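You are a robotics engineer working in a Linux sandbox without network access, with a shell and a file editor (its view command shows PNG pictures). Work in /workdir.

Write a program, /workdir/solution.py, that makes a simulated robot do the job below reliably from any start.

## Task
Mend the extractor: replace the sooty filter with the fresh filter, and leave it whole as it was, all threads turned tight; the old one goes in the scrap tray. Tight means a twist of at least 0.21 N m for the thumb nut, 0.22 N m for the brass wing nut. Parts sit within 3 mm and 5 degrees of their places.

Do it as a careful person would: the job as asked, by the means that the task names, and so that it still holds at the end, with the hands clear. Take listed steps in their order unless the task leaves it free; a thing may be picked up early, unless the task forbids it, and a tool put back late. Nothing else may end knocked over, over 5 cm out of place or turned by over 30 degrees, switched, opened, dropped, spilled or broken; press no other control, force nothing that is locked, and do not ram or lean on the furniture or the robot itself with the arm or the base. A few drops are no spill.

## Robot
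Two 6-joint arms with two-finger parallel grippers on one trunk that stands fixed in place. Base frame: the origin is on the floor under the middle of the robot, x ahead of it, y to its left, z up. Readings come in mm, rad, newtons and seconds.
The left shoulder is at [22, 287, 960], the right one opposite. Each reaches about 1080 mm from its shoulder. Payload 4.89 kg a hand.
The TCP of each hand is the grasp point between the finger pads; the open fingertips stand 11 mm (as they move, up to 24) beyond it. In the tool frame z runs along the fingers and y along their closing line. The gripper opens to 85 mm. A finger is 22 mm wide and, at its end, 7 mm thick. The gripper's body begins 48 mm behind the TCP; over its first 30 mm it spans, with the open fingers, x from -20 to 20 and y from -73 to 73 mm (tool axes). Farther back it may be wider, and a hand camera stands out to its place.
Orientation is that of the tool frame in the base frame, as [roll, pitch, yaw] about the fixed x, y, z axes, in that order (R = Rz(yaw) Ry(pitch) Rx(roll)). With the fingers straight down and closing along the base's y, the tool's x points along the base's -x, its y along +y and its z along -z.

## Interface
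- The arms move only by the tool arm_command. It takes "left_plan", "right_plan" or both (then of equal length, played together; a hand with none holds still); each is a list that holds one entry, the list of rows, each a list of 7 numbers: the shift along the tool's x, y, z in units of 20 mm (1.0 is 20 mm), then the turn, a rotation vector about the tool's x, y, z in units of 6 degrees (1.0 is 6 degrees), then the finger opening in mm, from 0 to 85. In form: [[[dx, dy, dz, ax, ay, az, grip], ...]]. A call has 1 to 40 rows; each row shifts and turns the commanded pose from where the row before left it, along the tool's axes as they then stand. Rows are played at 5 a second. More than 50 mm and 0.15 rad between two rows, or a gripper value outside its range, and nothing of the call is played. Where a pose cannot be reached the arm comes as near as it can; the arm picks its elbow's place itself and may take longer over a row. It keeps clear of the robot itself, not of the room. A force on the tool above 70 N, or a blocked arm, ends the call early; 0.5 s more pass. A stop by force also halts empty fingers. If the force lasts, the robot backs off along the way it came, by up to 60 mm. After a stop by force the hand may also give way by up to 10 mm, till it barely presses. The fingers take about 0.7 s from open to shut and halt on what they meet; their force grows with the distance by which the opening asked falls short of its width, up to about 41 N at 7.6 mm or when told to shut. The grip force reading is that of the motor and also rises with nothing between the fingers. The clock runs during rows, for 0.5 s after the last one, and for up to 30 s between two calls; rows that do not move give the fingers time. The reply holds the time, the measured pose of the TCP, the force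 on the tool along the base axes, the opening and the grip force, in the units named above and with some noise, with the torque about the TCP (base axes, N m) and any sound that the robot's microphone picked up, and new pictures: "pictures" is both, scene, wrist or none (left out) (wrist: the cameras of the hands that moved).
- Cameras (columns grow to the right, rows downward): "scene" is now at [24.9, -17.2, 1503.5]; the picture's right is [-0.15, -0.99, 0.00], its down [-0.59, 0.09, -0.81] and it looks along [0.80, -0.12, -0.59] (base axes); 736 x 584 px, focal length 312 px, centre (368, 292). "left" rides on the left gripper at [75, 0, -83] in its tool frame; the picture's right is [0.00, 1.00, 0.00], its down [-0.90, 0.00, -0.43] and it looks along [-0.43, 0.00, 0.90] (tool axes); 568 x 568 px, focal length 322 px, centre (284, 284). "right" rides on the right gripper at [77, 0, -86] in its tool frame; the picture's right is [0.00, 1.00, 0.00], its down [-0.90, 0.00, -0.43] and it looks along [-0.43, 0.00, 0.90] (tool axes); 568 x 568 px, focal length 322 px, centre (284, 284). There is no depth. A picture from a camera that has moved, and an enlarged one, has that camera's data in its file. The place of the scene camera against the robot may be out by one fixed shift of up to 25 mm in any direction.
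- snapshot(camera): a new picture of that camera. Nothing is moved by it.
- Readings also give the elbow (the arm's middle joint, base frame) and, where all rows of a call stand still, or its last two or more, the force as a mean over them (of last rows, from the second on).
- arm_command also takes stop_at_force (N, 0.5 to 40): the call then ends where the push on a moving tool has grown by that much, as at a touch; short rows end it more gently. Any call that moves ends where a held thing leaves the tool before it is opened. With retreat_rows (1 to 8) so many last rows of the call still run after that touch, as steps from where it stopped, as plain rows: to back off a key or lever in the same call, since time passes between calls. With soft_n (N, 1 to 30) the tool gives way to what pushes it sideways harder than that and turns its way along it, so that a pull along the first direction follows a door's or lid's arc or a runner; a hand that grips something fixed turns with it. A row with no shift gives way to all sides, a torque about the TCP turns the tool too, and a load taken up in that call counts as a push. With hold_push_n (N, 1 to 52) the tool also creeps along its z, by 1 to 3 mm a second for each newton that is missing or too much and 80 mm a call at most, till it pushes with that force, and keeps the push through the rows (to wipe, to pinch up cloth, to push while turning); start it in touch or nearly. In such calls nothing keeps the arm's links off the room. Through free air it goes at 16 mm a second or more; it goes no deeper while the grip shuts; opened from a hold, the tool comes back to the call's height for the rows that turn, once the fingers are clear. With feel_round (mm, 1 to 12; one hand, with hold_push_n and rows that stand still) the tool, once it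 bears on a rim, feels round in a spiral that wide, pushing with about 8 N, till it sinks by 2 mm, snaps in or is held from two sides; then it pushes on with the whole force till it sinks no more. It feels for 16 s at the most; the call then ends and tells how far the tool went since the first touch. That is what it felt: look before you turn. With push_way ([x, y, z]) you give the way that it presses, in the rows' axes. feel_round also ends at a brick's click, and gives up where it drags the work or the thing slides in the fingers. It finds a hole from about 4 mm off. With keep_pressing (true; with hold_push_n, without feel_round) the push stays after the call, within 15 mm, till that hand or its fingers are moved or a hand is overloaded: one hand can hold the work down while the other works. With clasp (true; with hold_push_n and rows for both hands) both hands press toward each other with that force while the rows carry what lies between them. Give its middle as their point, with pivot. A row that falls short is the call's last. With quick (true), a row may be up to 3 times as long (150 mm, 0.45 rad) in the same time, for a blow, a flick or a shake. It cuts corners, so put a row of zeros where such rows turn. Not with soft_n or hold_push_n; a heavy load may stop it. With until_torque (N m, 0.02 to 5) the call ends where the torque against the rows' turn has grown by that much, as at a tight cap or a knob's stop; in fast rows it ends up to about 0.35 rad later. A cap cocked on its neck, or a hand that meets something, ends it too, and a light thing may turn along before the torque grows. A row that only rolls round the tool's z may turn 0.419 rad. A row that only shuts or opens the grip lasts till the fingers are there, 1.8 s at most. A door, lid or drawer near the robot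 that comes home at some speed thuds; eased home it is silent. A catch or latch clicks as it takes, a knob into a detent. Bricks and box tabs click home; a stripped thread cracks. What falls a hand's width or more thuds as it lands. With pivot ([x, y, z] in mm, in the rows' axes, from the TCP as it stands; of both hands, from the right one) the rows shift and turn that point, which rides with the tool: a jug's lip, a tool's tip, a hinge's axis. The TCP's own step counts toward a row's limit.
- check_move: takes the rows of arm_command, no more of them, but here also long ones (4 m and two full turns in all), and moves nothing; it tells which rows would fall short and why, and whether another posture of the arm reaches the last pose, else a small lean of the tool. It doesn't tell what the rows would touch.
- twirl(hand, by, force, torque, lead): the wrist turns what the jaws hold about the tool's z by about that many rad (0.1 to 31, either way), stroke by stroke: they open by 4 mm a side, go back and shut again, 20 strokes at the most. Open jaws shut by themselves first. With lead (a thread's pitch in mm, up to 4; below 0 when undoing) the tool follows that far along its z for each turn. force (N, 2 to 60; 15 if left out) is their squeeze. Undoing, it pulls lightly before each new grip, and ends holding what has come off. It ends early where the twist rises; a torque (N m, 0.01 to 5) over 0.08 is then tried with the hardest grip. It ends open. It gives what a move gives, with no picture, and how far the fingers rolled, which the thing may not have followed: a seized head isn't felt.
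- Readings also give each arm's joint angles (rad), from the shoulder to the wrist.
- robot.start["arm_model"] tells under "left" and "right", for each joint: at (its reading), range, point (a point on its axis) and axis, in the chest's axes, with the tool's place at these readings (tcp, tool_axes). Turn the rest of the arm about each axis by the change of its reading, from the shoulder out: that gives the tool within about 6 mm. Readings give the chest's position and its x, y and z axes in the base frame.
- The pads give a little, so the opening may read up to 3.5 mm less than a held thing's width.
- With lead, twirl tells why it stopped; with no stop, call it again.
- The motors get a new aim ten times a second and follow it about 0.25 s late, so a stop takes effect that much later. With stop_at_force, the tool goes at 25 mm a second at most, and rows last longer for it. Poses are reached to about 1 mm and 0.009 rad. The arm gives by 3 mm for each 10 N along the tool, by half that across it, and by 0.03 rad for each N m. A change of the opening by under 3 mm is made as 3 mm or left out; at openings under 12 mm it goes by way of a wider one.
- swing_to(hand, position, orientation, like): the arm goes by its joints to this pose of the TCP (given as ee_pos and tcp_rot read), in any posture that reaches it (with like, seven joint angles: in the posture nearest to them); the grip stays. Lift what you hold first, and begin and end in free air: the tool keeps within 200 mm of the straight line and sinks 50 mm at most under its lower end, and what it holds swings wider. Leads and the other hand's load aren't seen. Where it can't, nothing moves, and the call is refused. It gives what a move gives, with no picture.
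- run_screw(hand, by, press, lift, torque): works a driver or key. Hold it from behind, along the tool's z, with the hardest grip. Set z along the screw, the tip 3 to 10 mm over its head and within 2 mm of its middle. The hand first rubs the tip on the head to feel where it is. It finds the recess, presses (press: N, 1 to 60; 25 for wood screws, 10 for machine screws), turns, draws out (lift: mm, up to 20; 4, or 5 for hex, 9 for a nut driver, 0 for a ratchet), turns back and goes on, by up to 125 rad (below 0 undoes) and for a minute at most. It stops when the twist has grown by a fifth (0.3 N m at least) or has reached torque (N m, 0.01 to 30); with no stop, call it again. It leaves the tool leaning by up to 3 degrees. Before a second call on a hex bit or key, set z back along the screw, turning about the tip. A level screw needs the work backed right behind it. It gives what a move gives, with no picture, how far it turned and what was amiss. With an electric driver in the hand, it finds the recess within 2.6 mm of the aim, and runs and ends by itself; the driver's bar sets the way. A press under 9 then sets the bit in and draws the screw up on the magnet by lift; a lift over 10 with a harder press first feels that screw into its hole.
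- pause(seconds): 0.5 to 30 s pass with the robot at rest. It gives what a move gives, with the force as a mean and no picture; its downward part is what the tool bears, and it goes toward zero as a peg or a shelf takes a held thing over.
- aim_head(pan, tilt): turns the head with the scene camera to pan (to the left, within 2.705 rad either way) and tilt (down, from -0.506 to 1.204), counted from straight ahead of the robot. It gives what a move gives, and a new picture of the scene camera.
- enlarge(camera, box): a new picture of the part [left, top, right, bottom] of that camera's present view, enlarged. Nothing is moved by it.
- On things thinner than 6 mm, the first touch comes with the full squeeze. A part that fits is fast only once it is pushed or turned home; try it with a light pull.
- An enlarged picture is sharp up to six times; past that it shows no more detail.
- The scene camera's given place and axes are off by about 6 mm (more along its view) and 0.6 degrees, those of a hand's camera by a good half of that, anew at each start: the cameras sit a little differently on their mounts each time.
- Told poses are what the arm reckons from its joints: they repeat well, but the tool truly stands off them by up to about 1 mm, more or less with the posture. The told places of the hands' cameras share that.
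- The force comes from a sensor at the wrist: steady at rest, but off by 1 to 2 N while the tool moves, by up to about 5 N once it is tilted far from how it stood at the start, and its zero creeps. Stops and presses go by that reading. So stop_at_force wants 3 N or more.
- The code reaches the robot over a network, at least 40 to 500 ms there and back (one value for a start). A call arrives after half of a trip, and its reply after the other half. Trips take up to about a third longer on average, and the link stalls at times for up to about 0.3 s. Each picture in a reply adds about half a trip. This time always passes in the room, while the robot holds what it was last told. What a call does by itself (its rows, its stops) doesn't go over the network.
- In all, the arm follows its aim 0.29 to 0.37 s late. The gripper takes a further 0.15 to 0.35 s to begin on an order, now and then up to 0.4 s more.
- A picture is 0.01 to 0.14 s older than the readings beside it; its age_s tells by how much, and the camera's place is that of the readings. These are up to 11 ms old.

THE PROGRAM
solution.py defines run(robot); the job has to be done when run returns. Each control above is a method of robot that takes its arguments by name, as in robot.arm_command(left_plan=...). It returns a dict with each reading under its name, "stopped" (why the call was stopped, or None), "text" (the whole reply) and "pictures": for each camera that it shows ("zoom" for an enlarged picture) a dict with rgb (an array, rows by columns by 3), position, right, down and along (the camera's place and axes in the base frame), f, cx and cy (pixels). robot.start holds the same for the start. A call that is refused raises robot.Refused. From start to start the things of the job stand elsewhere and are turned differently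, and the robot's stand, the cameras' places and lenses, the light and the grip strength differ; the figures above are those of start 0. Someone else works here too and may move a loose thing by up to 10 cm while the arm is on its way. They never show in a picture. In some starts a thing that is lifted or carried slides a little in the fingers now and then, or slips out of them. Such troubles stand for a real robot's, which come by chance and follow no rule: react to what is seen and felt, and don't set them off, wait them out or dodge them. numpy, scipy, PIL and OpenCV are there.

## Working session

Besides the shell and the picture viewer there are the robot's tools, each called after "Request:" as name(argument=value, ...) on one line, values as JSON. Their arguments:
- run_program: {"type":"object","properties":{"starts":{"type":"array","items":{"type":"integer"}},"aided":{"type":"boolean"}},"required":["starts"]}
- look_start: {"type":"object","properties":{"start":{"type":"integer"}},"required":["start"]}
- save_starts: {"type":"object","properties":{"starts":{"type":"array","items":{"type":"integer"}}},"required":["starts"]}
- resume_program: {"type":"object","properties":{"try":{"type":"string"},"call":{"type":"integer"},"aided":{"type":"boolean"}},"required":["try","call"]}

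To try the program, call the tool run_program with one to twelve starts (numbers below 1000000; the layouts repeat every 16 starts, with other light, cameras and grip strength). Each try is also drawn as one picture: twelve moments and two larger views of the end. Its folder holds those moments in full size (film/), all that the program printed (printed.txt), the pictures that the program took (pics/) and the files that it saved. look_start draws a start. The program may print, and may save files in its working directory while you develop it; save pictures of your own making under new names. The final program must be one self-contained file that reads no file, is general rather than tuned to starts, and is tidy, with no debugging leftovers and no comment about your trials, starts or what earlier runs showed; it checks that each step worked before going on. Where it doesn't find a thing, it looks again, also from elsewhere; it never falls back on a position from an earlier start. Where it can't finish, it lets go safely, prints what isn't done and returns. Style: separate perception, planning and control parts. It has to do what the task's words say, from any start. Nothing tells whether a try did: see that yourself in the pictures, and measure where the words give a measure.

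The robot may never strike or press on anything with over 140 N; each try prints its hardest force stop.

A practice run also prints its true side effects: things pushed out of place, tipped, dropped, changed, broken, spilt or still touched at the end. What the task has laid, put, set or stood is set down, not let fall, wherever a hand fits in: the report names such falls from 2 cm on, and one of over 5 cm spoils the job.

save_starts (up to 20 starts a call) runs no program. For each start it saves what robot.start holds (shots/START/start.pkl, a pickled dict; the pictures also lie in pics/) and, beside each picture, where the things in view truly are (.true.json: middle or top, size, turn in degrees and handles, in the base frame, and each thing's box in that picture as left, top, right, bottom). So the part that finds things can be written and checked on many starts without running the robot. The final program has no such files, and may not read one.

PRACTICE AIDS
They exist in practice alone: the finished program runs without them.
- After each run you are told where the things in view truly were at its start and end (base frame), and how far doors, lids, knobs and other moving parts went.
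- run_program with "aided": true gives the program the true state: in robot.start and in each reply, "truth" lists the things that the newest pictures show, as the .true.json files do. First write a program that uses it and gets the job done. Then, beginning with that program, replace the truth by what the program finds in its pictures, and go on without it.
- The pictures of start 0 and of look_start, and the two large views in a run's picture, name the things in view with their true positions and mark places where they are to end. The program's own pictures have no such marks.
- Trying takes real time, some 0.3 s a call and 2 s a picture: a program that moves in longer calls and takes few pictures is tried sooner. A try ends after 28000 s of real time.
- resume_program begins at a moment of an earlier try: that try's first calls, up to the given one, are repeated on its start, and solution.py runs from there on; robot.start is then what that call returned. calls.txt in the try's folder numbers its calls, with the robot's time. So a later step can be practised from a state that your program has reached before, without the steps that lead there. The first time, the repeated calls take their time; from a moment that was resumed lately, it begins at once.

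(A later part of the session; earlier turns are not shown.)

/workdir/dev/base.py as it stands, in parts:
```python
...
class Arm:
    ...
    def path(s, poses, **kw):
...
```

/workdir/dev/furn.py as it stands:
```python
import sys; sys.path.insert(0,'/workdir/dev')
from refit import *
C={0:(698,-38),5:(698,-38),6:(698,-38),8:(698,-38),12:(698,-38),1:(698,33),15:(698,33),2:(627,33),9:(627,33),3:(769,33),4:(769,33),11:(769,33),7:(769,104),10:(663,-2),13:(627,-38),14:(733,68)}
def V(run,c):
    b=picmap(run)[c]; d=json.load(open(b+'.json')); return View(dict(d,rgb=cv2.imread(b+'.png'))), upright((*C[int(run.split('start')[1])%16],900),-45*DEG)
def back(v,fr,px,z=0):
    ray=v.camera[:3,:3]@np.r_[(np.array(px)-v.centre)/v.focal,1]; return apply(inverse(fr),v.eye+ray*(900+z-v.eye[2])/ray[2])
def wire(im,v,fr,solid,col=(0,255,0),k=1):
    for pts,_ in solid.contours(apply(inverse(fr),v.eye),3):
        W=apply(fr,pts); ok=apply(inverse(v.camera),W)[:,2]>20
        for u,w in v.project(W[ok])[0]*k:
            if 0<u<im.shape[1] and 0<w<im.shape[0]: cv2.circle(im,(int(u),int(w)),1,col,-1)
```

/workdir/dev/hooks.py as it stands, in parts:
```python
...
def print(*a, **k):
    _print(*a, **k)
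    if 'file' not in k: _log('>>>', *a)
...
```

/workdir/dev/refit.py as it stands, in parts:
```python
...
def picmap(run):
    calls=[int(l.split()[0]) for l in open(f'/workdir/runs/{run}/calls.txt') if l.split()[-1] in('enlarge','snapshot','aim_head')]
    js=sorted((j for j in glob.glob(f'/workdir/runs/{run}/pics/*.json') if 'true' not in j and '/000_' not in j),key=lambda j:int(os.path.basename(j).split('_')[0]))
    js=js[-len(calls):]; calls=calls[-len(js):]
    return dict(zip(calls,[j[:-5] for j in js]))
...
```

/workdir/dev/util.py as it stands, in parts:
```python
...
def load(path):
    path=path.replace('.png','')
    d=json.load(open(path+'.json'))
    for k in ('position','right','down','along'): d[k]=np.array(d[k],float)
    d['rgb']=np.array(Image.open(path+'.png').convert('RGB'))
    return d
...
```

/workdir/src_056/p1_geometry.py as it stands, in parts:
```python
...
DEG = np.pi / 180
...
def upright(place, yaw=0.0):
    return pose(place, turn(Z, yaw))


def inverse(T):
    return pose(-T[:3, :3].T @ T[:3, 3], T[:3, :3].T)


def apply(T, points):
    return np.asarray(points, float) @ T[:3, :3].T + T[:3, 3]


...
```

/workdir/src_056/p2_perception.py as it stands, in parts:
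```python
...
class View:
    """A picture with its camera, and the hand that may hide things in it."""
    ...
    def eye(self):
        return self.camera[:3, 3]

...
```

Request:
run_program(starts=[518,522,524,525,526,527,528,529,530,531,532,533])

```text
start 518: the program ran to its end; ended at 1743 s after 795 calls; force stops 0; side effects: none; picture: runs/056_start518/film.png
truly, at the start (base frame, mm): fresh filter middle [641.0, -198.0, 942.0], turned -143.0 degrees; intake cowl middle [698.0, -38.0, 1062.0], turned -45.0 degrees; brass wing nut middle [639.0, 21.0, 990.0], turned -45.0 degrees; brass wing nut middle [757.0, -96.0, 990.0], turned -45.0 degrees; fume scrap top [546.0, 114.0, 904.0], turned -45.0 degrees; extractor housing middle [698.0, -38.0, 995.0], turned -45.0 degrees
truly, at the end (base frame, mm): fresh filter middle [697.0, -38.0, 1018.0], turned -143.0 degrees; intake cowl middle [697.0, -39.0, 1062.0], turned -45.0 degrees; brass wing nut middle [639.0, 21.0, 990.0], turned -40.0 degrees; brass wing nut middle [756.0, -97.0, 990.0], turned -41.0 degrees; sooty filter middle [547.0, 115.0, 946.0], turned -26.0 degrees; fume scrap top [546.0, 114.0, 904.0], turned -45.0 degrees
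truly, parts that move: left workbench drawer slides from 0 (shut) to 415 (open) mm: 0 at the start, 0 to 0 on the way, 0 at the end
Trying again: the sooty filter slipped out of the fingers.
The thumb nut is tight: it bore 0.41 N m.
The left wing nut is tight: it bore 0.41 N m.
The right wing nut is tight: it bore 0.41 N m.
The filter is replaced and the extractor is closed.

start 522: the program ran to its end; ended at 1805 s after 765 calls; force stops 0; side effects: none; picture: runs/056_start522/film.png
truly, at the start (base frame, mm): fresh filter middle [574.0, -89.0, 942.0], turned 145.0 degrees; intake cowl middle [663.0, -2.0, 1062.0], turned -45.0 degrees; brass wing nut middle [604.0, 56.0, 990.0], turned -45.0 degrees; brass wing nut middle [721.0, -61.0, 990.0], turned -45.0 degrees; fume scrap top [511.0, 150.0, 904.0], turned -45.0 degrees; scrap tray middle [511.0, 150.0, 915.0], turned -45.0 degrees
truly, at the end (base frame, mm): fresh filter middle [662.0, -3.0, 1018.0], turned 158.0 degrees; intake cowl middle [661.0, -3.0, 1062.0], turned -45.0 degrees; brass wing nut middle [604.0, 56.0, 990.0], turned -40.0 degrees; brass wing nut middle [721.0, -62.0, 990.0], turned -40.0 degrees; sooty filter middle [512.0, 150.0, 946.0], turned -30.0 degrees; fume scrap top [511.0, 150.0, 904.0], turned -45.0 degrees
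truly, parts that move: left workbench drawer slides from 0 (shut) to 415 (open) mm: 0 at the start, 0 to 0 on the way, 0 at the end
The thumb nut is tight: it bore 0.39 N m.
The left wing nut is tight: it bore 0.41 N m.
The right wing nut is tight: it bore 0.42 N m.
The filter is replaced and the extractor is closed.

start 524: the program ran to its end; ended at 1166 s after 368 calls; force stops 0; side effects: fume cowl on the floor; picture: runs/056_start524/film.png
truly, at the start (base frame, mm): fresh filter middle [833.0, -182.0, 942.0], turned 55.0 degrees; intake cowl middle [698.0, -38.0, 1062.0], turned -45.0 degrees; brass wing nut middle [639.0, 21.0, 990.0], turned -45.0 degrees; brass wing nut middle [757.0, -96.0, 990.0], turned -45.0 degrees; fume scrap top [546.0, 114.0, 904.0], turned -45.0 degrees; scrap tray middle [546.0, 114.0, 915.0], turned -45.0 degrees
truly, at the end (base frame, mm): fresh filter middle [833.0, -182.0, 942.0], turned 55.0 degrees; filter lid middle [698.0, -38.0, 1069.0], turned -45.0 degrees; intake cowl middle [-151.0, -1034.0, 47.0], turned 9.0 degrees; thumb nut middle [698.0, -38.0, 1086.0], turned -45.0 degrees; brass wing nut middle [433.0, 34.0, 910.0], turned -15.0 degrees; brass wing nut middle [687.0, -249.0, 910.0], turned -165.0 degrees; sooty filter middle [698.0, -38.0, 1018.0], turned -45.0 degrees; fume scrap top [546.0, 114.0, 904.0], turned -45.0 degrees
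truly, parts that move: left workbench drawer slides from 0 (shut) to 415 (open) mm: 0 at the start, 0 to 0 on the way, 0 at the end
Trying again: the right hand was held up on its way.
Trying again: the cowl slipped out of the fingers.
Trying again: the cowl is nowhere to be seen.
Trying again: no hand can take the cowl to its place.
Trying again: the cowl is nowhere to be seen.
Trying again: the cowl is nowhere to be seen.
Trying again: the cowl is nowhere to be seen.
Trying again: the cowl is nowhere to be seen.
Trying again: the cowl is nowhere to be seen.
Stopped: the cowl is nowhere to be seen. Not done: park the cowl, park the thumb nut, park the lid, scrap the sooty filter, fit the fresh filter, fit the lid, tighten the thumb nut, fit the cowl, tighten the left wing nut, tighten the right wing nut.

start 525: the program ran to its end; ended at 1736 s after 723 calls; force stops 0; side effects: none; picture: runs/056_start525/film.png
truly, at the start (base frame, mm): fresh filter middle [698.0, -219.0, 942.0], turned -15.0 degrees; intake cowl middle [627.0, -38.0, 1062.0], turned -45.0 degrees; brass wing nut middle [569.0, 21.0, 990.0], turned -45.0 degrees; brass wing nut middle [686.0, -96.0, 990.0], turned -45.0 degrees; fume scrap top [475.0, 114.0, 904.0], turned -45.0 degrees; scrap tray middle [475.0, 114.0, 915.0], turned -45.0 degrees
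truly, at the end (base frame, mm): fresh filter middle [628.0, -39.0, 1018.0], turned 13.0 degrees; intake cowl middle [627.0, -39.0, 1062.0], turned -46.0 degrees; brass wing nut middle [569.0, 21.0, 990.0], turned -38.0 degrees; brass wing nut middle [685.0, -97.0, 990.0], turned 19.0 degrees; sooty filter middle [475.0, 114.0, 946.0], turned -31.0 degrees; fume scrap top [475.0, 114.0, 904.0], turned -45.0 degrees
truly, parts that move: left workbench drawer slides from 0 (shut) to 415 (open) mm: 0 at the start, 0 to 0 on the way, 0 at the end
The thumb nut is tight: it bore 0.41 N m.
The left wing nut is tight: it bore 0.40 N m.
The right wing nut is tight: it bore 0.43 N m.
The filter is replaced and the extractor is closed.

start 526: the program ran to its end; ended at 2505 s after 1239 calls; force stops 0; side effects: none; picture: runs/056_start526/film.png
truly, at the start (base frame, mm): fresh filter middle [925.0, -30.0, 942.0], turned 23.0 degrees; intake cowl middle [733.0, 68.0, 1062.0], turned -45.0 degrees; brass wing nut middle [675.0, 127.0, 990.0], turned -45.0 degrees; brass wing nut middle [792.0, 10.0, 990.0], turned -45.0 degrees; fume scrap top [581.0, 220.0, 904.0], turned -45.0 degrees
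truly, at the end (base frame, mm): fresh filter middle [734.0, 67.0, 1018.0], turned 37.0 degrees; intake cowl middle [734.0, 67.0, 1062.0], turned -46.0 degrees; brass wing nut middle [675.0, 127.0, 990.0], turned -30.0 degrees; brass wing nut middle [791.0, 8.0, 990.0], turned -86.0 degrees; sooty filter middle [583.0, 222.0, 946.0], turned -31.0 degrees; fume scrap top [581.0, 220.0, 904.0], turned -45.0 degrees
truly, parts that move: left workbench drawer slides from 0 (shut) to 415 (open) mm: 0 at the start, 0 to 0 on the way, 0 at the end
Trying again: the right wing nut slipped out of the fingers.
The thumb nut is tight: it bore 0.42 N m.
The left wing nut is tight: it bore 0.41 N m.
The right wing nut is tight: it bore 0.43 N m.
The filter is replaced and the extractor is closed.

start 527: the program ran to its end; ended at 2036 s after 787 calls; force stops 0; side effects: none; picture: runs/056_start527/film.png
truly, at the start (base frame, mm): fresh filter middle [597.0, -96.0, 942.0], turned -165.0 degrees; intake cowl middle [698.0, 33.0, 1062.0], turned -45.0 degrees; brass wing nut middle [639.0, 92.0, 990.0], turned -45.0 degrees; brass wing nut middle [757.0, -26.0, 990.0], turned -45.0 degrees; fume scrap top [546.0, 185.0, 904.0], turned -45.0 degrees; extractor housing middle [698.0, 33.0, 995.0], turned -45.0 degrees
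truly, at the end (base frame, mm): fresh filter middle [697.0, 33.0, 1018.0], turned -151.0 degrees; intake cowl middle [696.0, 33.0, 1062.0], turned -45.0 degrees; brass wing nut middle [639.0, 92.0, 990.0], turned -34.0 degrees; brass wing nut middle [756.0, -26.0, 990.0], turned -56.0 degrees; sooty filter middle [545.0, 185.0, 946.0], turned -49.0 degrees; fume scrap top [546.0, 185.0, 904.0], turned -45.0 degrees
truly, parts that move: left workbench drawer slides from 0 (shut) to 415 (open) mm: 0 at the start, 0 to 0 on the way, 0 at the end
Trying again: the right wing nut slipped out of the fingers.
The thumb nut is tight: it bore 0.37 N m.
The left wing nut is tight: it bore 0.49 N m.
The right wing nut is tight: it bore 0.44 N m.
The filter is replaced and the extractor is closed.

start 528: the program ran to its end; ended at 1719 s after 797 calls; force stops 0; side effects: none; picture: runs/056_start528/film.png
truly, at the start (base frame, mm): fresh filter middle [609.0, -179.0, 942.0], turned 86.0 degrees; intake cowl middle [698.0, -38.0, 1062.0], turned -45.0 degrees; brass wing nut middle [639.0, 21.0, 990.0], turned -45.0 degrees; brass wing nut middle [757.0, -96.0, 990.0], turned -45.0 degrees; fume scrap top [546.0, 114.0, 904.0], turned -45.0 degrees; scrap tray middle [546.0, 114.0, 915.0], turned -45.0 degrees; leaflet middle [764.0, 240.0, 1020.0], turned -47.0 degrees
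truly, at the end (base frame, mm): fresh filter middle [697.0, -38.0, 1018.0], turned 92.0 degrees; intake cowl middle [697.0, -38.0, 1062.0], turned -45.0 degrees; brass wing nut middle [639.0, 21.0, 990.0], turned -49.0 degrees; brass wing nut middle [756.0, -97.0, 990.0], turned -41.0 degrees; sooty filter middle [545.0, 114.0, 946.0], turned -27.0 degrees; fume scrap top [546.0, 114.0, 904.0], turned -45.0 degrees
truly, parts that move: left workbench drawer slides from 0 (shut) to 415 (open) mm: 0 at the start, 0 to 0 on the way, 0 at the end
Trying again: the left wing nut slipped out of the fingers.
Trying again: the fresh filter slipped out of the fingers.
The thumb nut is tight: it bore 0.36 N m.
The left wing nut is tight: it bore 0.48 N m.
The right wing nut is tight: it bore 0.43 N m.
The filter is replaced and the extractor is closed.

start 529: the program ran to its end; ended at 1758 s after 803 calls; force stops 0; side effects: none; picture: runs/056_start529/film.png
truly, at the start (base frame, mm): fresh filter middle [642.0, -129.0, 942.0], turned -119.0 degrees; intake cowl middle [698.0, 33.0, 1062.0], turned -45.0 degrees; brass wing nut middle [639.0, 92.0, 990.0], turned -45.0 degrees; brass wing nut middle [757.0, -26.0, 990.0], turned -45.0 degrees; fume scrap top [546.0, 185.0, 904.0], turned -45.0 degrees; scrap tray middle [546.0, 185.0, 915.0], turned -45.0 degrees
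truly, at the end (base frame, mm): fresh filter middle [698.0, 33.0, 1018.0], turned -95.0 degrees; intake cowl middle [697.0, 33.0, 1062.0], turned -45.0 degrees; brass wing nut middle [639.0, 92.0, 990.0], turned -31.0 degrees; brass wing nut middle [756.0, -26.0, 990.0], turned -48.0 degrees; sooty filter middle [545.0, 185.0, 946.0], turned -46.0 degrees; fume scrap top [546.0, 185.0, 904.0], turned -45.0 degrees
truly, parts that move: left workbench drawer slides from 0 (shut) to 415 (open) mm: 0 at the start, 0 to 0 on the way, 0 at the end
Trying again: the fresh filter slipped out of the fingers.
The thumb nut is tight: it bore 0.37 N m.
The left wing nut is tight: it bore 0.49 N m.
The right wing nut is tight: it bore 0.47 N m.
The filter is replaced and the extractor is closed.

start 530: the program ran to its end; ended at 1923 s after 735 calls; force stops 0; side effects: none; picture: runs/056_start530/film.png
truly, at the start (base frame, mm): fresh filter middle [526.0, -155.0, 942.0], turned 43.0 degrees; intake cowl middle [627.0, 33.0, 1062.0], turned -45.0 degrees; brass wing nut middle [569.0, 92.0, 990.0], turned -45.0 degrees; brass wing nut middle [686.0, -26.0, 990.0], turned -45.0 degrees; fume scrap top [475.0, 185.0, 904.0], turned -45.0 degrees; scrap tray middle [475.0, 185.0, 915.0], turned -45.0 degrees; extractor housing middle [627.0, 33.0, 995.0], turned -45.0 degrees
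truly, at the end (base frame, mm): fresh filter middle [626.0, 33.0, 1018.0], turned 57.0 degrees; intake cowl middle [627.0, 33.0, 1062.0], turned -45.0 degrees; brass wing nut middle [568.0, 91.0, 990.0], turned -39.0 degrees; brass wing nut middle [686.0, -26.0, 990.0], turned -146.0 degrees; sooty filter middle [477.0, 185.0, 946.0], turned -31.0 degrees; fume scrap top [475.0, 185.0, 904.0], turned -45.0 degrees
truly, parts that move: left workbench drawer slides from 0 (shut) to 415 (open) mm: 0 at the start, 0 to 0 on the way, 0 at the end
Trying again: the right wing nut slipped out of the fingers.
The thumb nut is tight: it bore 0.37 N m.
The left wing nut is tight: it bore 0.46 N m.
The right wing nut is tight: it bore 0.48 N m.
The filter is replaced and the extractor is closed.

start 531: the program ran to its end; ended at 2437 s after 938 calls; force stops 0; side effects: none; picture: runs/056_start531/film.png
truly, at the start (base frame, mm): fresh filter middle [813.0, -158.0, 942.0], turned -70.0 degrees; intake cowl middle [769.0, 33.0, 1062.0], turned -45.0 degrees; brass wing nut middle [710.0, 92.0, 990.0], turned -45.0 degrees; brass wing nut middle [827.0, -26.0, 990.0], turned -45.0 degrees; fume scrap top [617.0, 185.0, 904.0], turned -45.0 degrees; scrap tray middle [617.0, 185.0, 915.0], turned -45.0 degrees
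truly, at the end (base frame, mm): fresh filter middle [769.0, 30.0, 1018.0], turned -55.0 degrees; intake cowl middle [767.0, 32.0, 1062.0], turned -45.0 degrees; brass wing nut middle [710.0, 91.0, 990.0], turned -36.0 degrees; brass wing nut middle [827.0, -28.0, 990.0], turned -88.0 degrees; sooty filter middle [616.0, 184.0, 946.0], turned -46.0 degrees; fume scrap top [617.0, 185.0, 904.0], turned -45.0 degrees
truly, parts that move: left workbench drawer slides from 0 (shut) to 415 (open) mm: 0 at the start, 0 to 0 on the way, 0 at the end
The thumb nut is tight: it bore 0.40 N m.
The left wing nut is tight: it bore 0.46 N m.
The right wing nut is tight: it bore 0.47 N m.
The filter is replaced and the extractor is closed.

start 532: the program ran to its end; ended at 2381 s after 969 calls; force stops 0; side effects: none; picture: runs/056_start532/film.png
truly, at the start (base frame, mm): fresh filter middle [680.0, -147.0, 942.0], turned 133.0 degrees; intake cowl middle [769.0, 33.0, 1062.0], turned -45.0 degrees; brass wing nut middle [710.0, 92.0, 990.0], turned -45.0 degrees; brass wing nut middle [827.0, -26.0, 990.0], turned -45.0 degrees; fume scrap top [617.0, 185.0, 904.0], turned -45.0 degrees; scrap tray middle [617.0, 185.0, 915.0], turned -45.0 degrees
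truly, at the end (base frame, mm): intake cowl middle [767.0, 32.0, 1062.0], turned -46.0 degrees; brass wing nut middle [710.0, 91.0, 990.0], turned -26.0 degrees; brass wing nut middle [826.0, -28.0, 990.0], turned 91.0 degrees; sooty filter middle [615.0, 184.0, 946.0], turned -46.0 degrees; fume scrap top [617.0, 185.0, 904.0], turned -45.0 degrees
truly, parts that move: left workbench drawer slides from 0 (shut) to 415 (open) mm: 0 at the start, 0 to 0 on the way, 0 at the end
Trying again: the fresh filter slipped out of the fingers.
The thumb nut is tight: it bore 0.37 N m.
The left wing nut is tight: it bore 0.41 N m.
Trying again: the right wing nut slipped out of the fingers.
The right wing nut is tight: it bore 0.44 N m.
The filter is replaced and the extractor is closed.

start 533: the program ran to its end; ended at 1698 s after 776 calls; force stops 0; side effects: none; picture: runs/056_start533/film.png
truly, at the start (base frame, mm): fresh filter middle [539.0, -130.0, 942.0], turned -59.0 degrees; intake cowl middle [698.0, -37.0, 1062.0], turned -45.0 degrees; brass wing nut middle [639.0, 21.0, 990.0], turned -45.0 degrees; brass wing nut middle [757.0, -96.0, 990.0], turned -45.0 degrees; fume scrap top [571.0, 92.0, 904.0], turned 137.0 degrees; scrap tray middle [571.0, 92.0, 915.0], turned 137.0 degrees; extractor housing middle [698.0, -37.0, 995.0], turned -45.0 degrees; leaflet middle [780.0, 255.0, 1020.0], turned -45.0 degrees
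truly, at the end (base frame, mm): fresh filter middle [697.0, -39.0, 1018.0], turned -63.0 degrees; intake cowl middle [696.0, -39.0, 1062.0], turned -45.0 degrees; brass wing nut middle [639.0, 21.0, 990.0], turned 129.0 degrees; brass wing nut middle [755.0, -97.0, 990.0], turned -33.0 degrees; sooty filter middle [572.0, 91.0, 946.0], turned -28.0 degrees; fume scrap top [571.0, 92.0, 904.0], turned 137.0 degrees
truly, parts that move: left workbench drawer slides from 0 (shut) to 415 (open) mm: 0 at the start, 0 to 0 on the way, 0 at the end
Trying again: the left wing nut slipped out of the fingers.
The thumb nut is tight: it bore 0.40 N m.
The left wing nut is tight: it bore 0.44 N m.
The right wing nut is tight: it bore 0.45 N m.
The filter is replaced and the extractor is closed.
```

View /workdir/runs/056_start524/film.png

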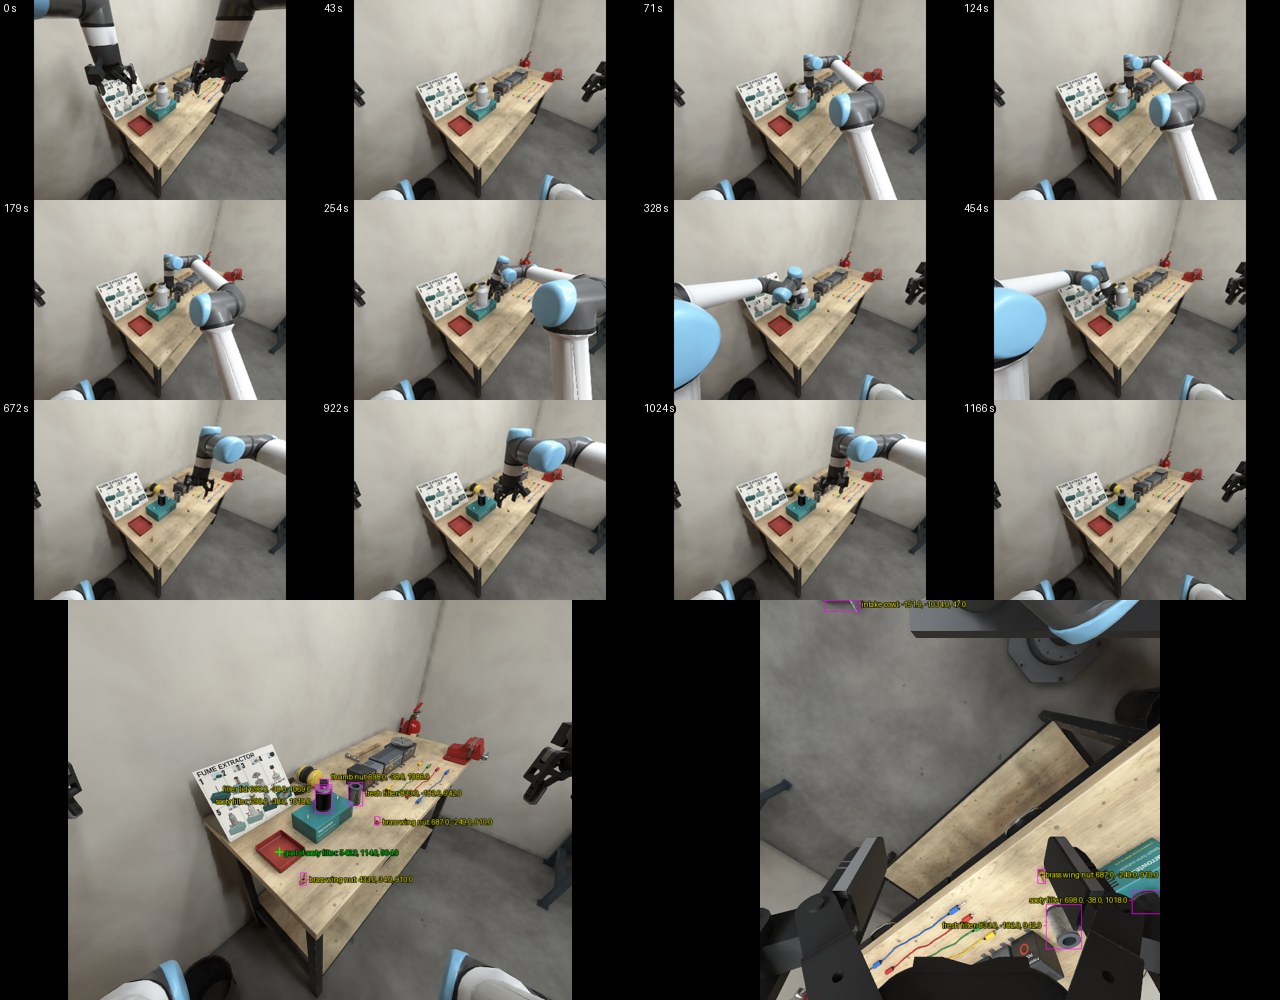

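```bash
cd /workdir/runs/056_start524; grep -n "" calls.txt | sed -n 160,235p | cut -c1-260; ls pics | grep png | sed -n 60,130p | tr '\n' ' '
```

```text
160:160 357.6 s enlarge
161:161 359.8 s arm_command
162:162 364.7 s arm_command
163:163 366.4 s arm_command
164:164 366.6 s enlarge
165:165 369.0 s arm_command
166:166 374.2 s arm_command
167:167 375.9 s arm_command
168:168 376.0 s enlarge
169:169 378.5 s arm_command
170:170 383.4 s arm_command
171:171 385.2 s arm_command
172:172 385.2 s enlarge
173:173 387.6 s arm_command
174:174 392.5 s arm_command
175:175 394.5 s arm_command
176:176 394.6 s enlarge
177:177 397.2 s arm_command
178:178 402.5 s arm_command
179:179 404.5 s arm_command
180:180 404.6 s enlarge
181:181 407.2 s arm_command
182:182 412.4 s arm_command
183:183 414.1 s arm_command
184:184 414.2 s enlarge
185:185 416.6 s arm_command
186:186 421.5 s arm_command
187:187 423.4 s arm_command
188:188 423.5 s enlarge
189:189 426.1 s arm_command
190:190 431.2 s arm_command
191:191 432.9 s arm_command
192:192 433.0 s enlarge
193:193 435.6 s arm_command
194:194 440.6 s arm_command
195:195 442.3 s arm_command
196:196 442.4 s enlarge
197:197 444.8 s arm_command
198:198 449.8 s arm_command
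199:199 451.7 s arm_command
200:200 451.8 s enlarge
201:201 454.4 s arm_command
202:202 459.6 s arm_command
203:203 461.3 s arm_command
204:204 461.4 s enlarge
205:205 464.0 s arm_command
206:206 468.9 s arm_command
207:207 470.6 s arm_command
208:208 470.7 s enlarge
209:209 473.3 s arm_command
210:210 478.4 s arm_command
211:211 480.9 s arm_command
212:212 484.9 s arm_command
213:213 488.8 s arm_command
214:214 488.9 s enlarge
215:215 491.4 s arm_command
216:216 493.7 s arm_command
217:217 495.9 s arm_command
218:218 497.9 s arm_command
219:219 499.8 s arm_command
220:220 499.9 s enlarge
221:221 506.7 s arm_command
222:222 511.4 s arm_command
223:223 511.5 s enlarge
224:224 513.5 s arm_command
225:225 516.0 s arm_command
226:226 516.1 s enlarge
227:227 518.0 s arm_command
228:228 520.0 s arm_command
229:229 526.5 s arm_command
230:230 530.6 s arm_command
231:231 532.1 s arm_command
232:232 534.6 s arm_command
233:233 536.5 s arm_command
234:234 536.6 s enlarge
235:235 538.6 s arm_command
229_zoom.png 233_zoom.png 237_zoom.png 242_zoom.png 246_zoom.png 253_zoom.png 259_zoom.png 263_zoom.png 266_zoom.png 275_zoom.png 277_zoom.png 279_zoom.png 280_zoom.png 281_zoom.png 284_zoom.png 286_zoom.png 288_zoom.png 290_zoom.png 291_zoom.png 295_zoom.png 297_zoom.png 299_zoom.png 301_zoom.png 303_zoom.png 305_zoom.png 307_zoom.png 308_zoom.png 312_zoom.png 315_zoom.png 316_zoom.png 318_zoom.png 319_zoom.png 322_zoom.png 323_zoom.png 325_zoom.png 327_zoom.png 329_zoom.png 330_zoom.png 334_zoom.png 336_zoom.png 338_zoom.png 340_zoom.png 341_zoom.png 343_zoom.png 345_zoom.png 348_zoom.png 351_zoom.png 353_zoom.png 355_zoom.png 357_zoom.png 358_zoom.png 361_zoom.png 363_zoom.png 365_zoom.png 366_zoom.png 370_zoom.png 372_zoom.png 374_zoom.png 376_zoom.png 377_zoom.png 379_zoom.png 381_zoom.png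 383_zoom.png 386_zoom.png 389_zoom.png 391_zoom.png 393_zoom.png 394_zoom.png 396_zoom.png 398_zoom.png 400_zoom.png 
```

```bash
cd /workdir/dev; sed -n 222,256p ../runs/056_start524/calls.txt | tr '\n' ';'; cat > /tmp/v4.py <<'EOF'
import sys; sys.path.insert(0,'/workdir/dev')
from furn import *
run='056_start524'; pm=picmap(run); fr=upright((*C[524%16],900),-45*DEG)
ims=[]
for c in [c for c in sorted(pm) if 222<=c<=256][:12]:
    b=pm[c]; d=json.load(open(b+'.json')); im=cv2.resize(cv2.imread(b+'.png'),(400,400)); cv2.putText(im,str(c),(5,25),0,0.8,(0,0,255),2); ims.append(im)
    v=View(dict(d,rgb=im)); print(c,os.path.basename(b),v.eye.round(),apply(inverse(fr),v.eye).round(),np.round(d['along'],2),d['f'])
while len(ims)%4: ims.append(ims[0]*0)
cv2.imwrite('/tmp/v4.png',np.vstack([np.hstack(ims[i:i+4]) for i in range(0,len(ims),4)]))
EOF
python /tmp/v4.py; ls ../runs/056_start524/film
```

```text
222 511.4 s arm_command;223 511.5 s enlarge;224 513.5 s arm_command;225 516.0 s arm_command;226 516.1 s enlarge;227 518.0 s arm_command;228 520.0 s arm_command;229 526.5 s arm_command;230 530.6 s arm_command;231 532.1 s arm_command;232 534.6 s arm_command;233 536.5 s arm_command;234 536.6 s enlarge;235 538.6 s arm_command;236 538.7 s enlarge;237 541.1 s arm_command;238 541.2 s enlarge;239 551.5 s enlarge;240 555.6 s enlarge;241 588.6 s arm_command;242 588.7 s enlarge;243 591.2 s arm_command;244 591.3 s enlarge;245 593.5 s arm_command;246 593.6 s enlarge;247 596.7 s arm_command;248 596.8 s enlarge;249 603.0 s enlarge;250 634.3 s arm_command;251 636.3 s arm_command;252 636.4 s enlarge;253 644.8 s arm_command;254 644.9 s enlarge;255 647.1 s arm_command;256 647.2 s enlarge;223 263_zoom [ 578.  -68. 1243.] [ -64. -106.  343.] [ 0.71  0.19 -0.67] 436.5
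226 266_zoom [ 595.  -65. 1197.] [-53. -92. 297.] [ 0.71  0.19 -0.67] 353.1
234 275_zoom [ 408. -154. 1222.] [-123. -287.  322.] [ 0.71  0.19 -0.68] 322.0
236 277_zoom [ 430. -180. 1260.] [ -89. -290.  360.] [ 0.37  0.22 -0.9 ] 322.0
238 279_zoom [ 535. -121. 1260.] [ -57. -174.  360.] [ 0.43 -0.   -0.9 ] 322.0
239 280_zoom [ 535. -121. 1260.] [ -57. -174.  360.] [ 0.43 -0.   -0.9 ] 405.5
240 281_zoom [ 535. -121. 1260.] [ -57. -174.  360.] [ 0.43 -0.   -0.9 ] 569.8
242 284_zoom [ 510. -109. 1260.] [ -83. -183.  360.] [ 0.22  0.37 -0.9 ] 322.0
244 286_zoom [ 333. -110. 1260.] [-207. -309.  360.] [ 0.37  0.22 -0.9 ] 340.0
246 288_zoom [ 332. -251. 1261.] [-108. -409.  361.] [ 0.37  0.21 -0.9 ] 366.5
248 290_zoom [ 468. -177. 1260.] [ -65. -261.  360.] [ 0.37 -0.22 -0.9 ] 322.0
249 291_zoom [ 467. -177. 1260.] [ -65. -261.  360.] [ 0.37 -0.22 -0.9 ] 622.1
00_0s.png
01_43s.png
02_71s.png
03_124s.png
04_179s.png
05_254s.png
06_328s.png
07_454s.png
08_672s.png
09_922s.png
10_1024s.png
11_1166s.png
```

View /tmp/v4.png

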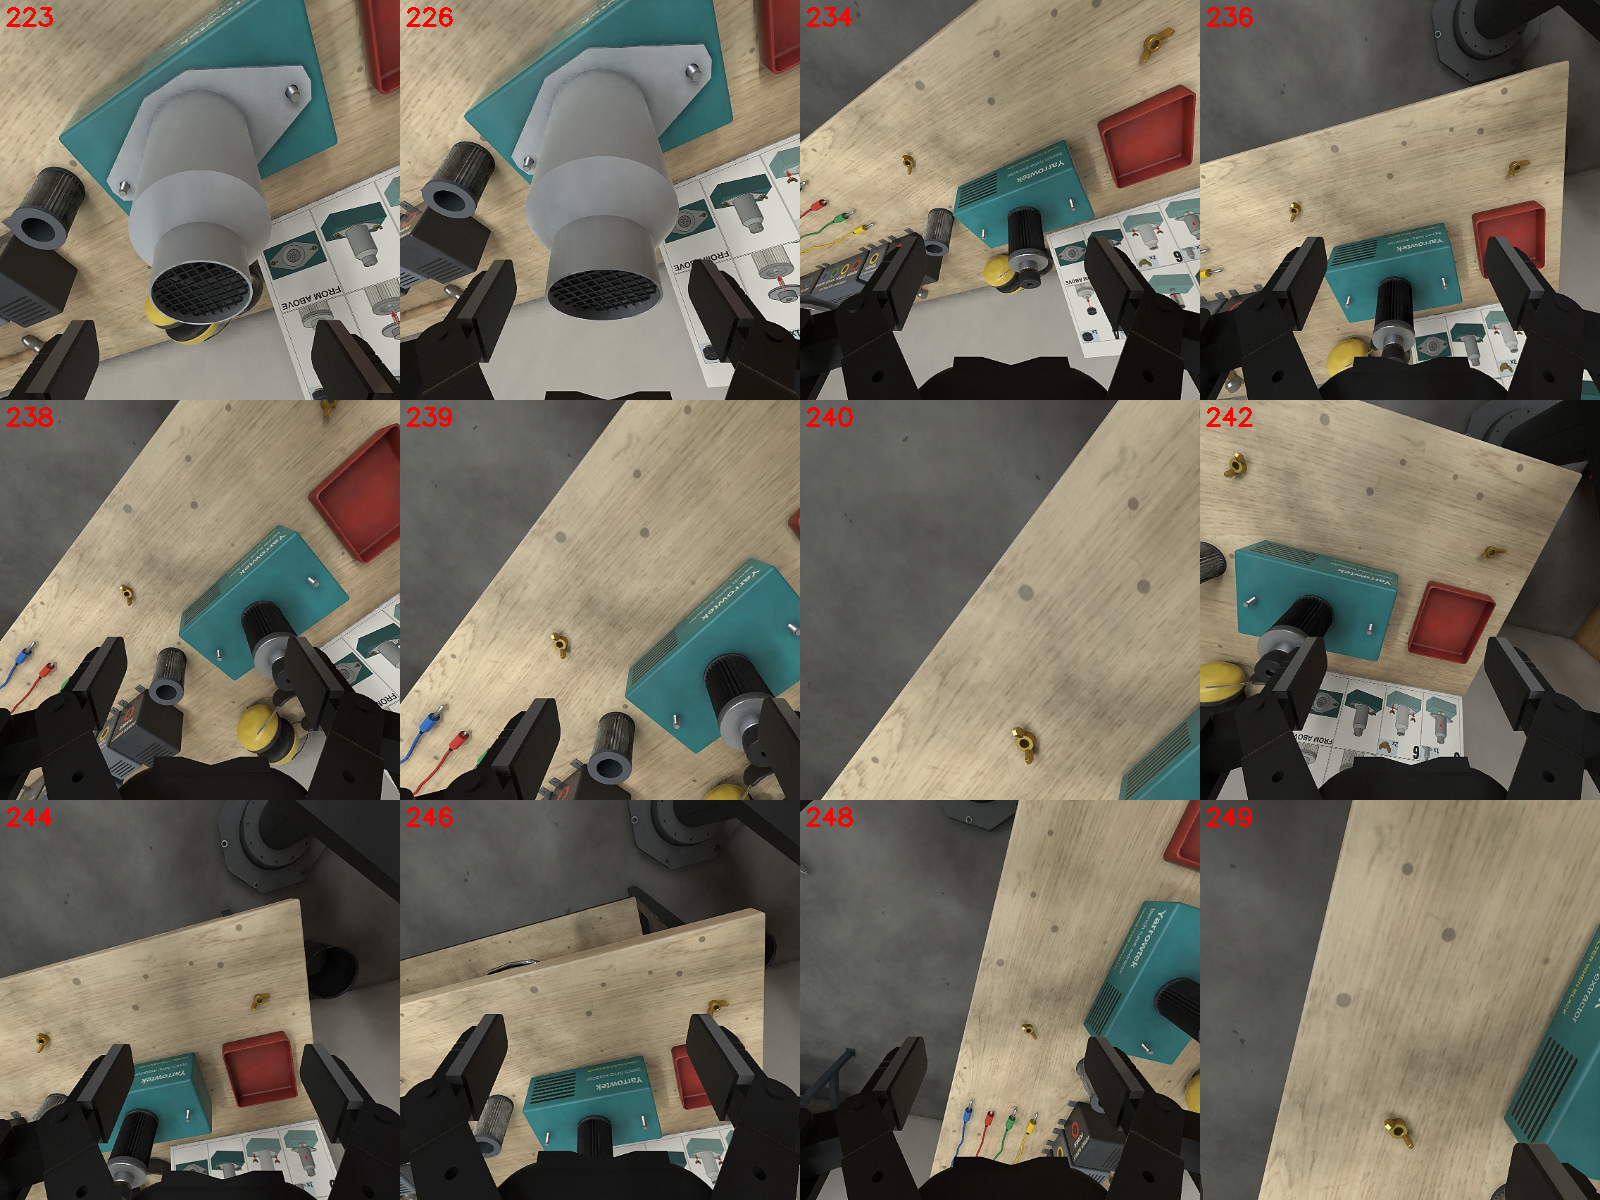

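```bash
cd /workdir/runs; ls -d 0[4-5]*_start* | wc -l; grep -l "cowl slipped" */printed.txt; echo; cat 04[1-9]*/printed.txt 05*/printed.txt | grep -o "the [a-z ]* slipped" | sort | uniq -c; cd ../dev; cat > /tmp/v5.py <<'EOF'
import sys; sys.path.insert(0,'/workdir/dev')
from furn import *
run='056_start532'; pm=picmap(run)
cs=sorted(pm); print(len(cs))
fr=upright((*C[532%16],900),-45*DEG); ims=[]
for c in cs:
    if not 430<c<700: continue
    b=pm[c]; d=json.load(open(b+'.json')); im=cv2.resize(cv2.imread(b+'.png'),(250,250)); cv2.putText(im,str(c),(5,25),0,0.7,(0,0,255),2); ims.append(im)
ims=ims[::max(1,len(ims)//40)][:48]
while len(ims)%8: ims.append(ims[0]*0)
cv2.imwrite('/tmp/v5.png',np.vstack([np.hstack(ims[i:i+8]) for i in range(0,len(ims),8)]))
EOF
python /tmp/v5.py
```

```text
120
034_start1/printed.txt
044_start227/printed.txt
046_start311/printed.txt
049_start407/printed.txt
051_start410/printed.txt
054_start508/printed.txt
056_start524/printed.txt

      6 the cowl slipped
      8 the fresh filter slipped
     11 the left wing nut slipped
      6 the lid slipped
     12 the right wing nut slipped
      4 the sooty filter slipped
      5 the thumb nut slipped
207
```

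View /tmp/v5.png

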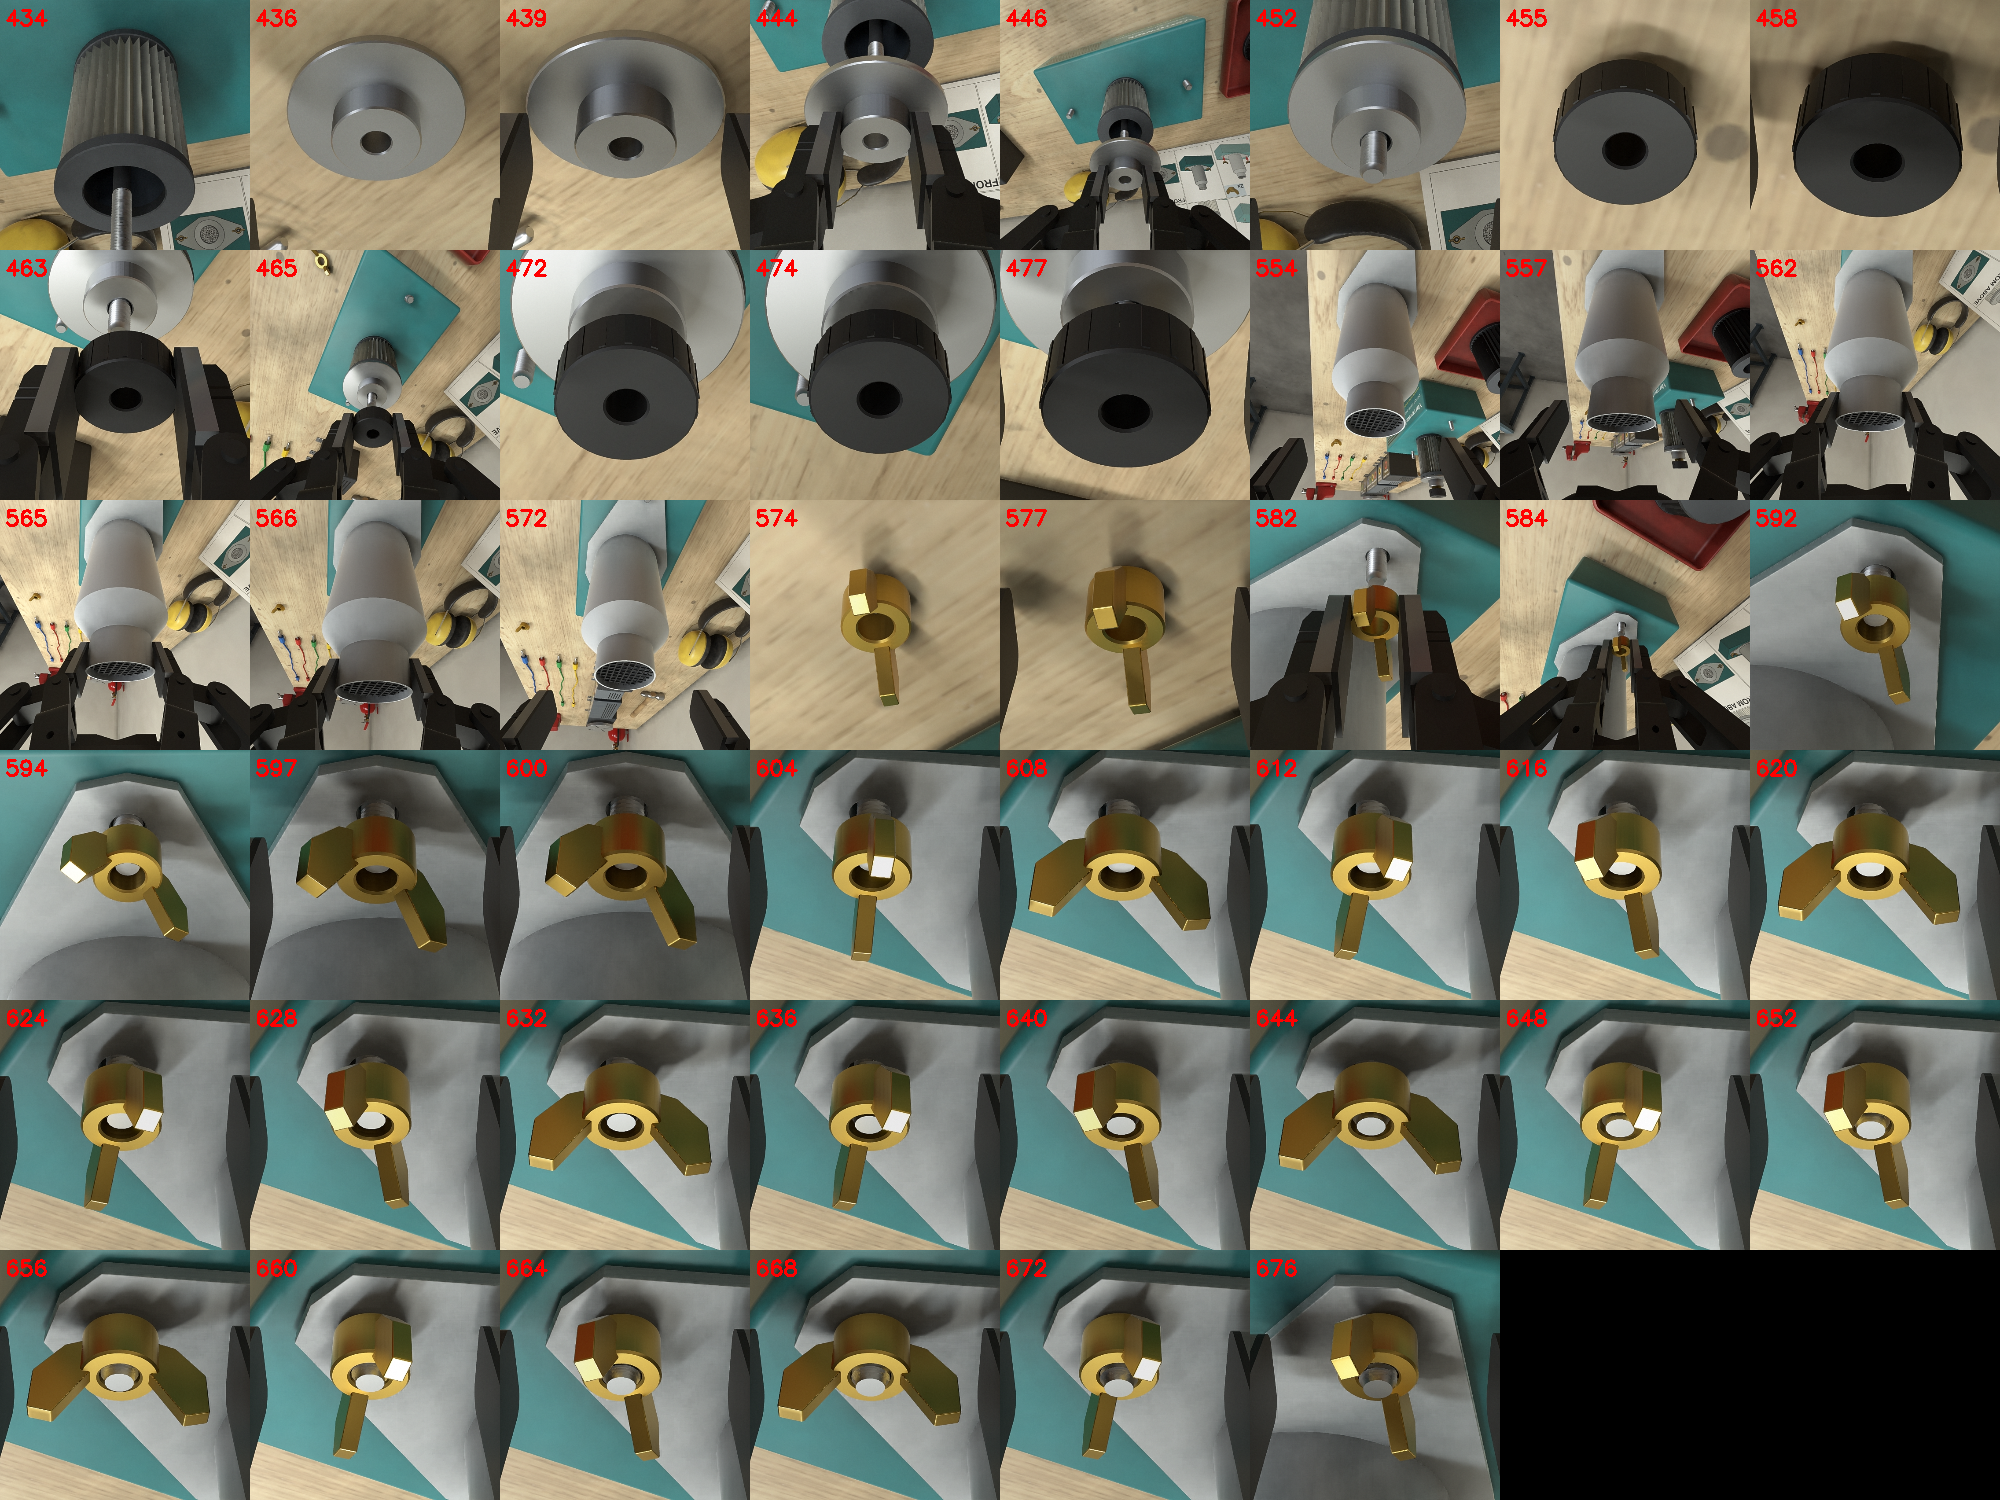

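```bash
cd /workdir; cmp solution.py runs/056_start533/solution.py && echo "same as tested"; head -32 solution.py; grep -n "open(\|pickle\|truth\|imwrite\|imread\|\.save\|np.load\|TODO" solution.py; echo ---; grep -n "#" solution.py | grep -v "# ====" | cut -c1-150; echo ---; grep -n "print(" solution.py | cut -c1-150; for s in $(seq 524 533); do echo $s $(grep -c slipped runs/056_start$s/printed.txt) $(tail -1 runs/056_start$s/printed.txt | cut -c1-60); done
```

```text
same as tested
"""Replace the filter of a bench fume extractor with a two-armed robot.

The file has five parts: geometry (poses and models of the things), perception
(poses from pictures), planning (reach, clearance, grasps, routes), control
(arm motions and hand skills) and the job itself. Units are mm, rad, N and N m.
"""
import itertools
from contextlib import suppress
from copy import copy
from dataclasses import dataclass, replace
from functools import cached_property, lru_cache, partial, reduce

import cv2
import numpy as np
from scipy.ndimage import median_filter
from scipy.spatial.transform import Rotation

# =============================================================================
# Geometry
# =============================================================================

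DEG = np.pi / 180
X, Y, Z = np.eye(3)


class Trouble(Exception):
    """A step did not work out."""


class NoWay(Trouble):
    """An arm has no clear way to a pose."""

---
19:# Geometry
257:# The extractor's parts. Each origin is the middle of the part's underside.
291:# The bench top, and the zones behind and beside the extractor that the arms keep out of: by a wide margin,
292:# unless a part has to be fetched from there.
305:    rests: tuple  # pairs of tilt and roll
306:    width: float  # between the fingers
307:    waist: float  # where it is gripped, from its underside
308:    tilts: tuple  # at which it may be let go, best first
316:    width: float       # between the fingers
317:    opening: int       # of the fingers before the grip
318:    floor: float       # height of the fingertips over the part's underside
319:    rise: float        # lift that frees it from what it sits over
320:    rim: float         # height over its seat at which it catches when off centre
321:    lead: float = 0.0  # height over its seat at which a nut rests before it is turned
322:    tight: float = 0.0  # least twist that a nut must be given
323:    firm: float = 0.0  # twist that is aimed at
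342:    seat: np.ndarray      # in the housing's frame
343:    state: str            # 'seated', 'screwed', 'held', 'loose', 'fallen' or 'lost'
344:    raised: float = 0.0   # how far a nut stands over its seat
345:    twist: float = 0.0    # the greatest that a nut has been given
367:        self.poor_places = []  # bodies where a part found no footing, or could not be taken up well
467:# Perception
567:    if body.is_tipped and seen.any():  # rings that are seen edge-on fall on one line, which must count only once
886:# Planning
893:CRUISE = FILTER_HEIGHT + 20  # over the bench, where someone may have moved things
1031:    if -np.inf < gaps_at([start])[0] < -2:  # within the margin of something: the way out is straight up
1179:    # A part that stays on its side is stood up best with its top towards the robot.
1214:    # With the hand rolled about a lying part's axis, one finger stays above a low wall beside it.
1241:# How far a wing nut's wings lead the fingers' closing line: with the pads flat on the hub they
1242:# have play between two angles; held by their tips they take a twist that grows with the lead.
1245:SEATING = np.array([5, 35]) * DEG  # a wing nut comes tight within this range past its whole turns
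1332:# Control
1342:        self.empty_width = 0.0  # below it, the fingers have lost their load
1343:        self.tries = 0  # to bring the load to its place
1422:TWIST_NOISE = 0.15  # the most by which a single reading of the twist is off
1431:        self.pace = np.interp(abs(window.grip[2, 0]), (0.3, 0.8), (1, 0.35))  # a leaning hand swings wide
1473:        if abs(turned) > 45 * DEG:  # whatever twist a nut bore, it was not home if it turned so far
1852:# The job
1863:        self.reserved = []  # room on the bench that is kept for the cowl
---
1944:            print(f'The {part.name} stays in the tray as it fell: no hand gets hold of it.')
1955:        print(f'The {nut.name} is tight: it bore {nut.twist:.2f} N m.')
1975:                print(f'Trying again: {trouble}.')
1997:            print('The filter is replaced and the extractor is closed.')
2000:            print(f'Stopped: {trouble}. Not done: {left}.')
524 1 Stopped: the cowl is nowhere to be seen. Not done: park the
525 0 The filter is replaced and the extractor is closed.
526 1 The filter is replaced and the extractor is closed.
527 1 The filter is replaced and the extractor is closed.
528 2 The filter is replaced and the extractor is closed.
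529 1 The filter is replaced and the extractor is closed.
530 1 The filter is replaced and the extractor is closed.
531 0 The filter is replaced and the extractor is closed.
532 2 The filter is replaced and the extractor is closed.
533 1 The filter is replaced and the extractor is closed.
```

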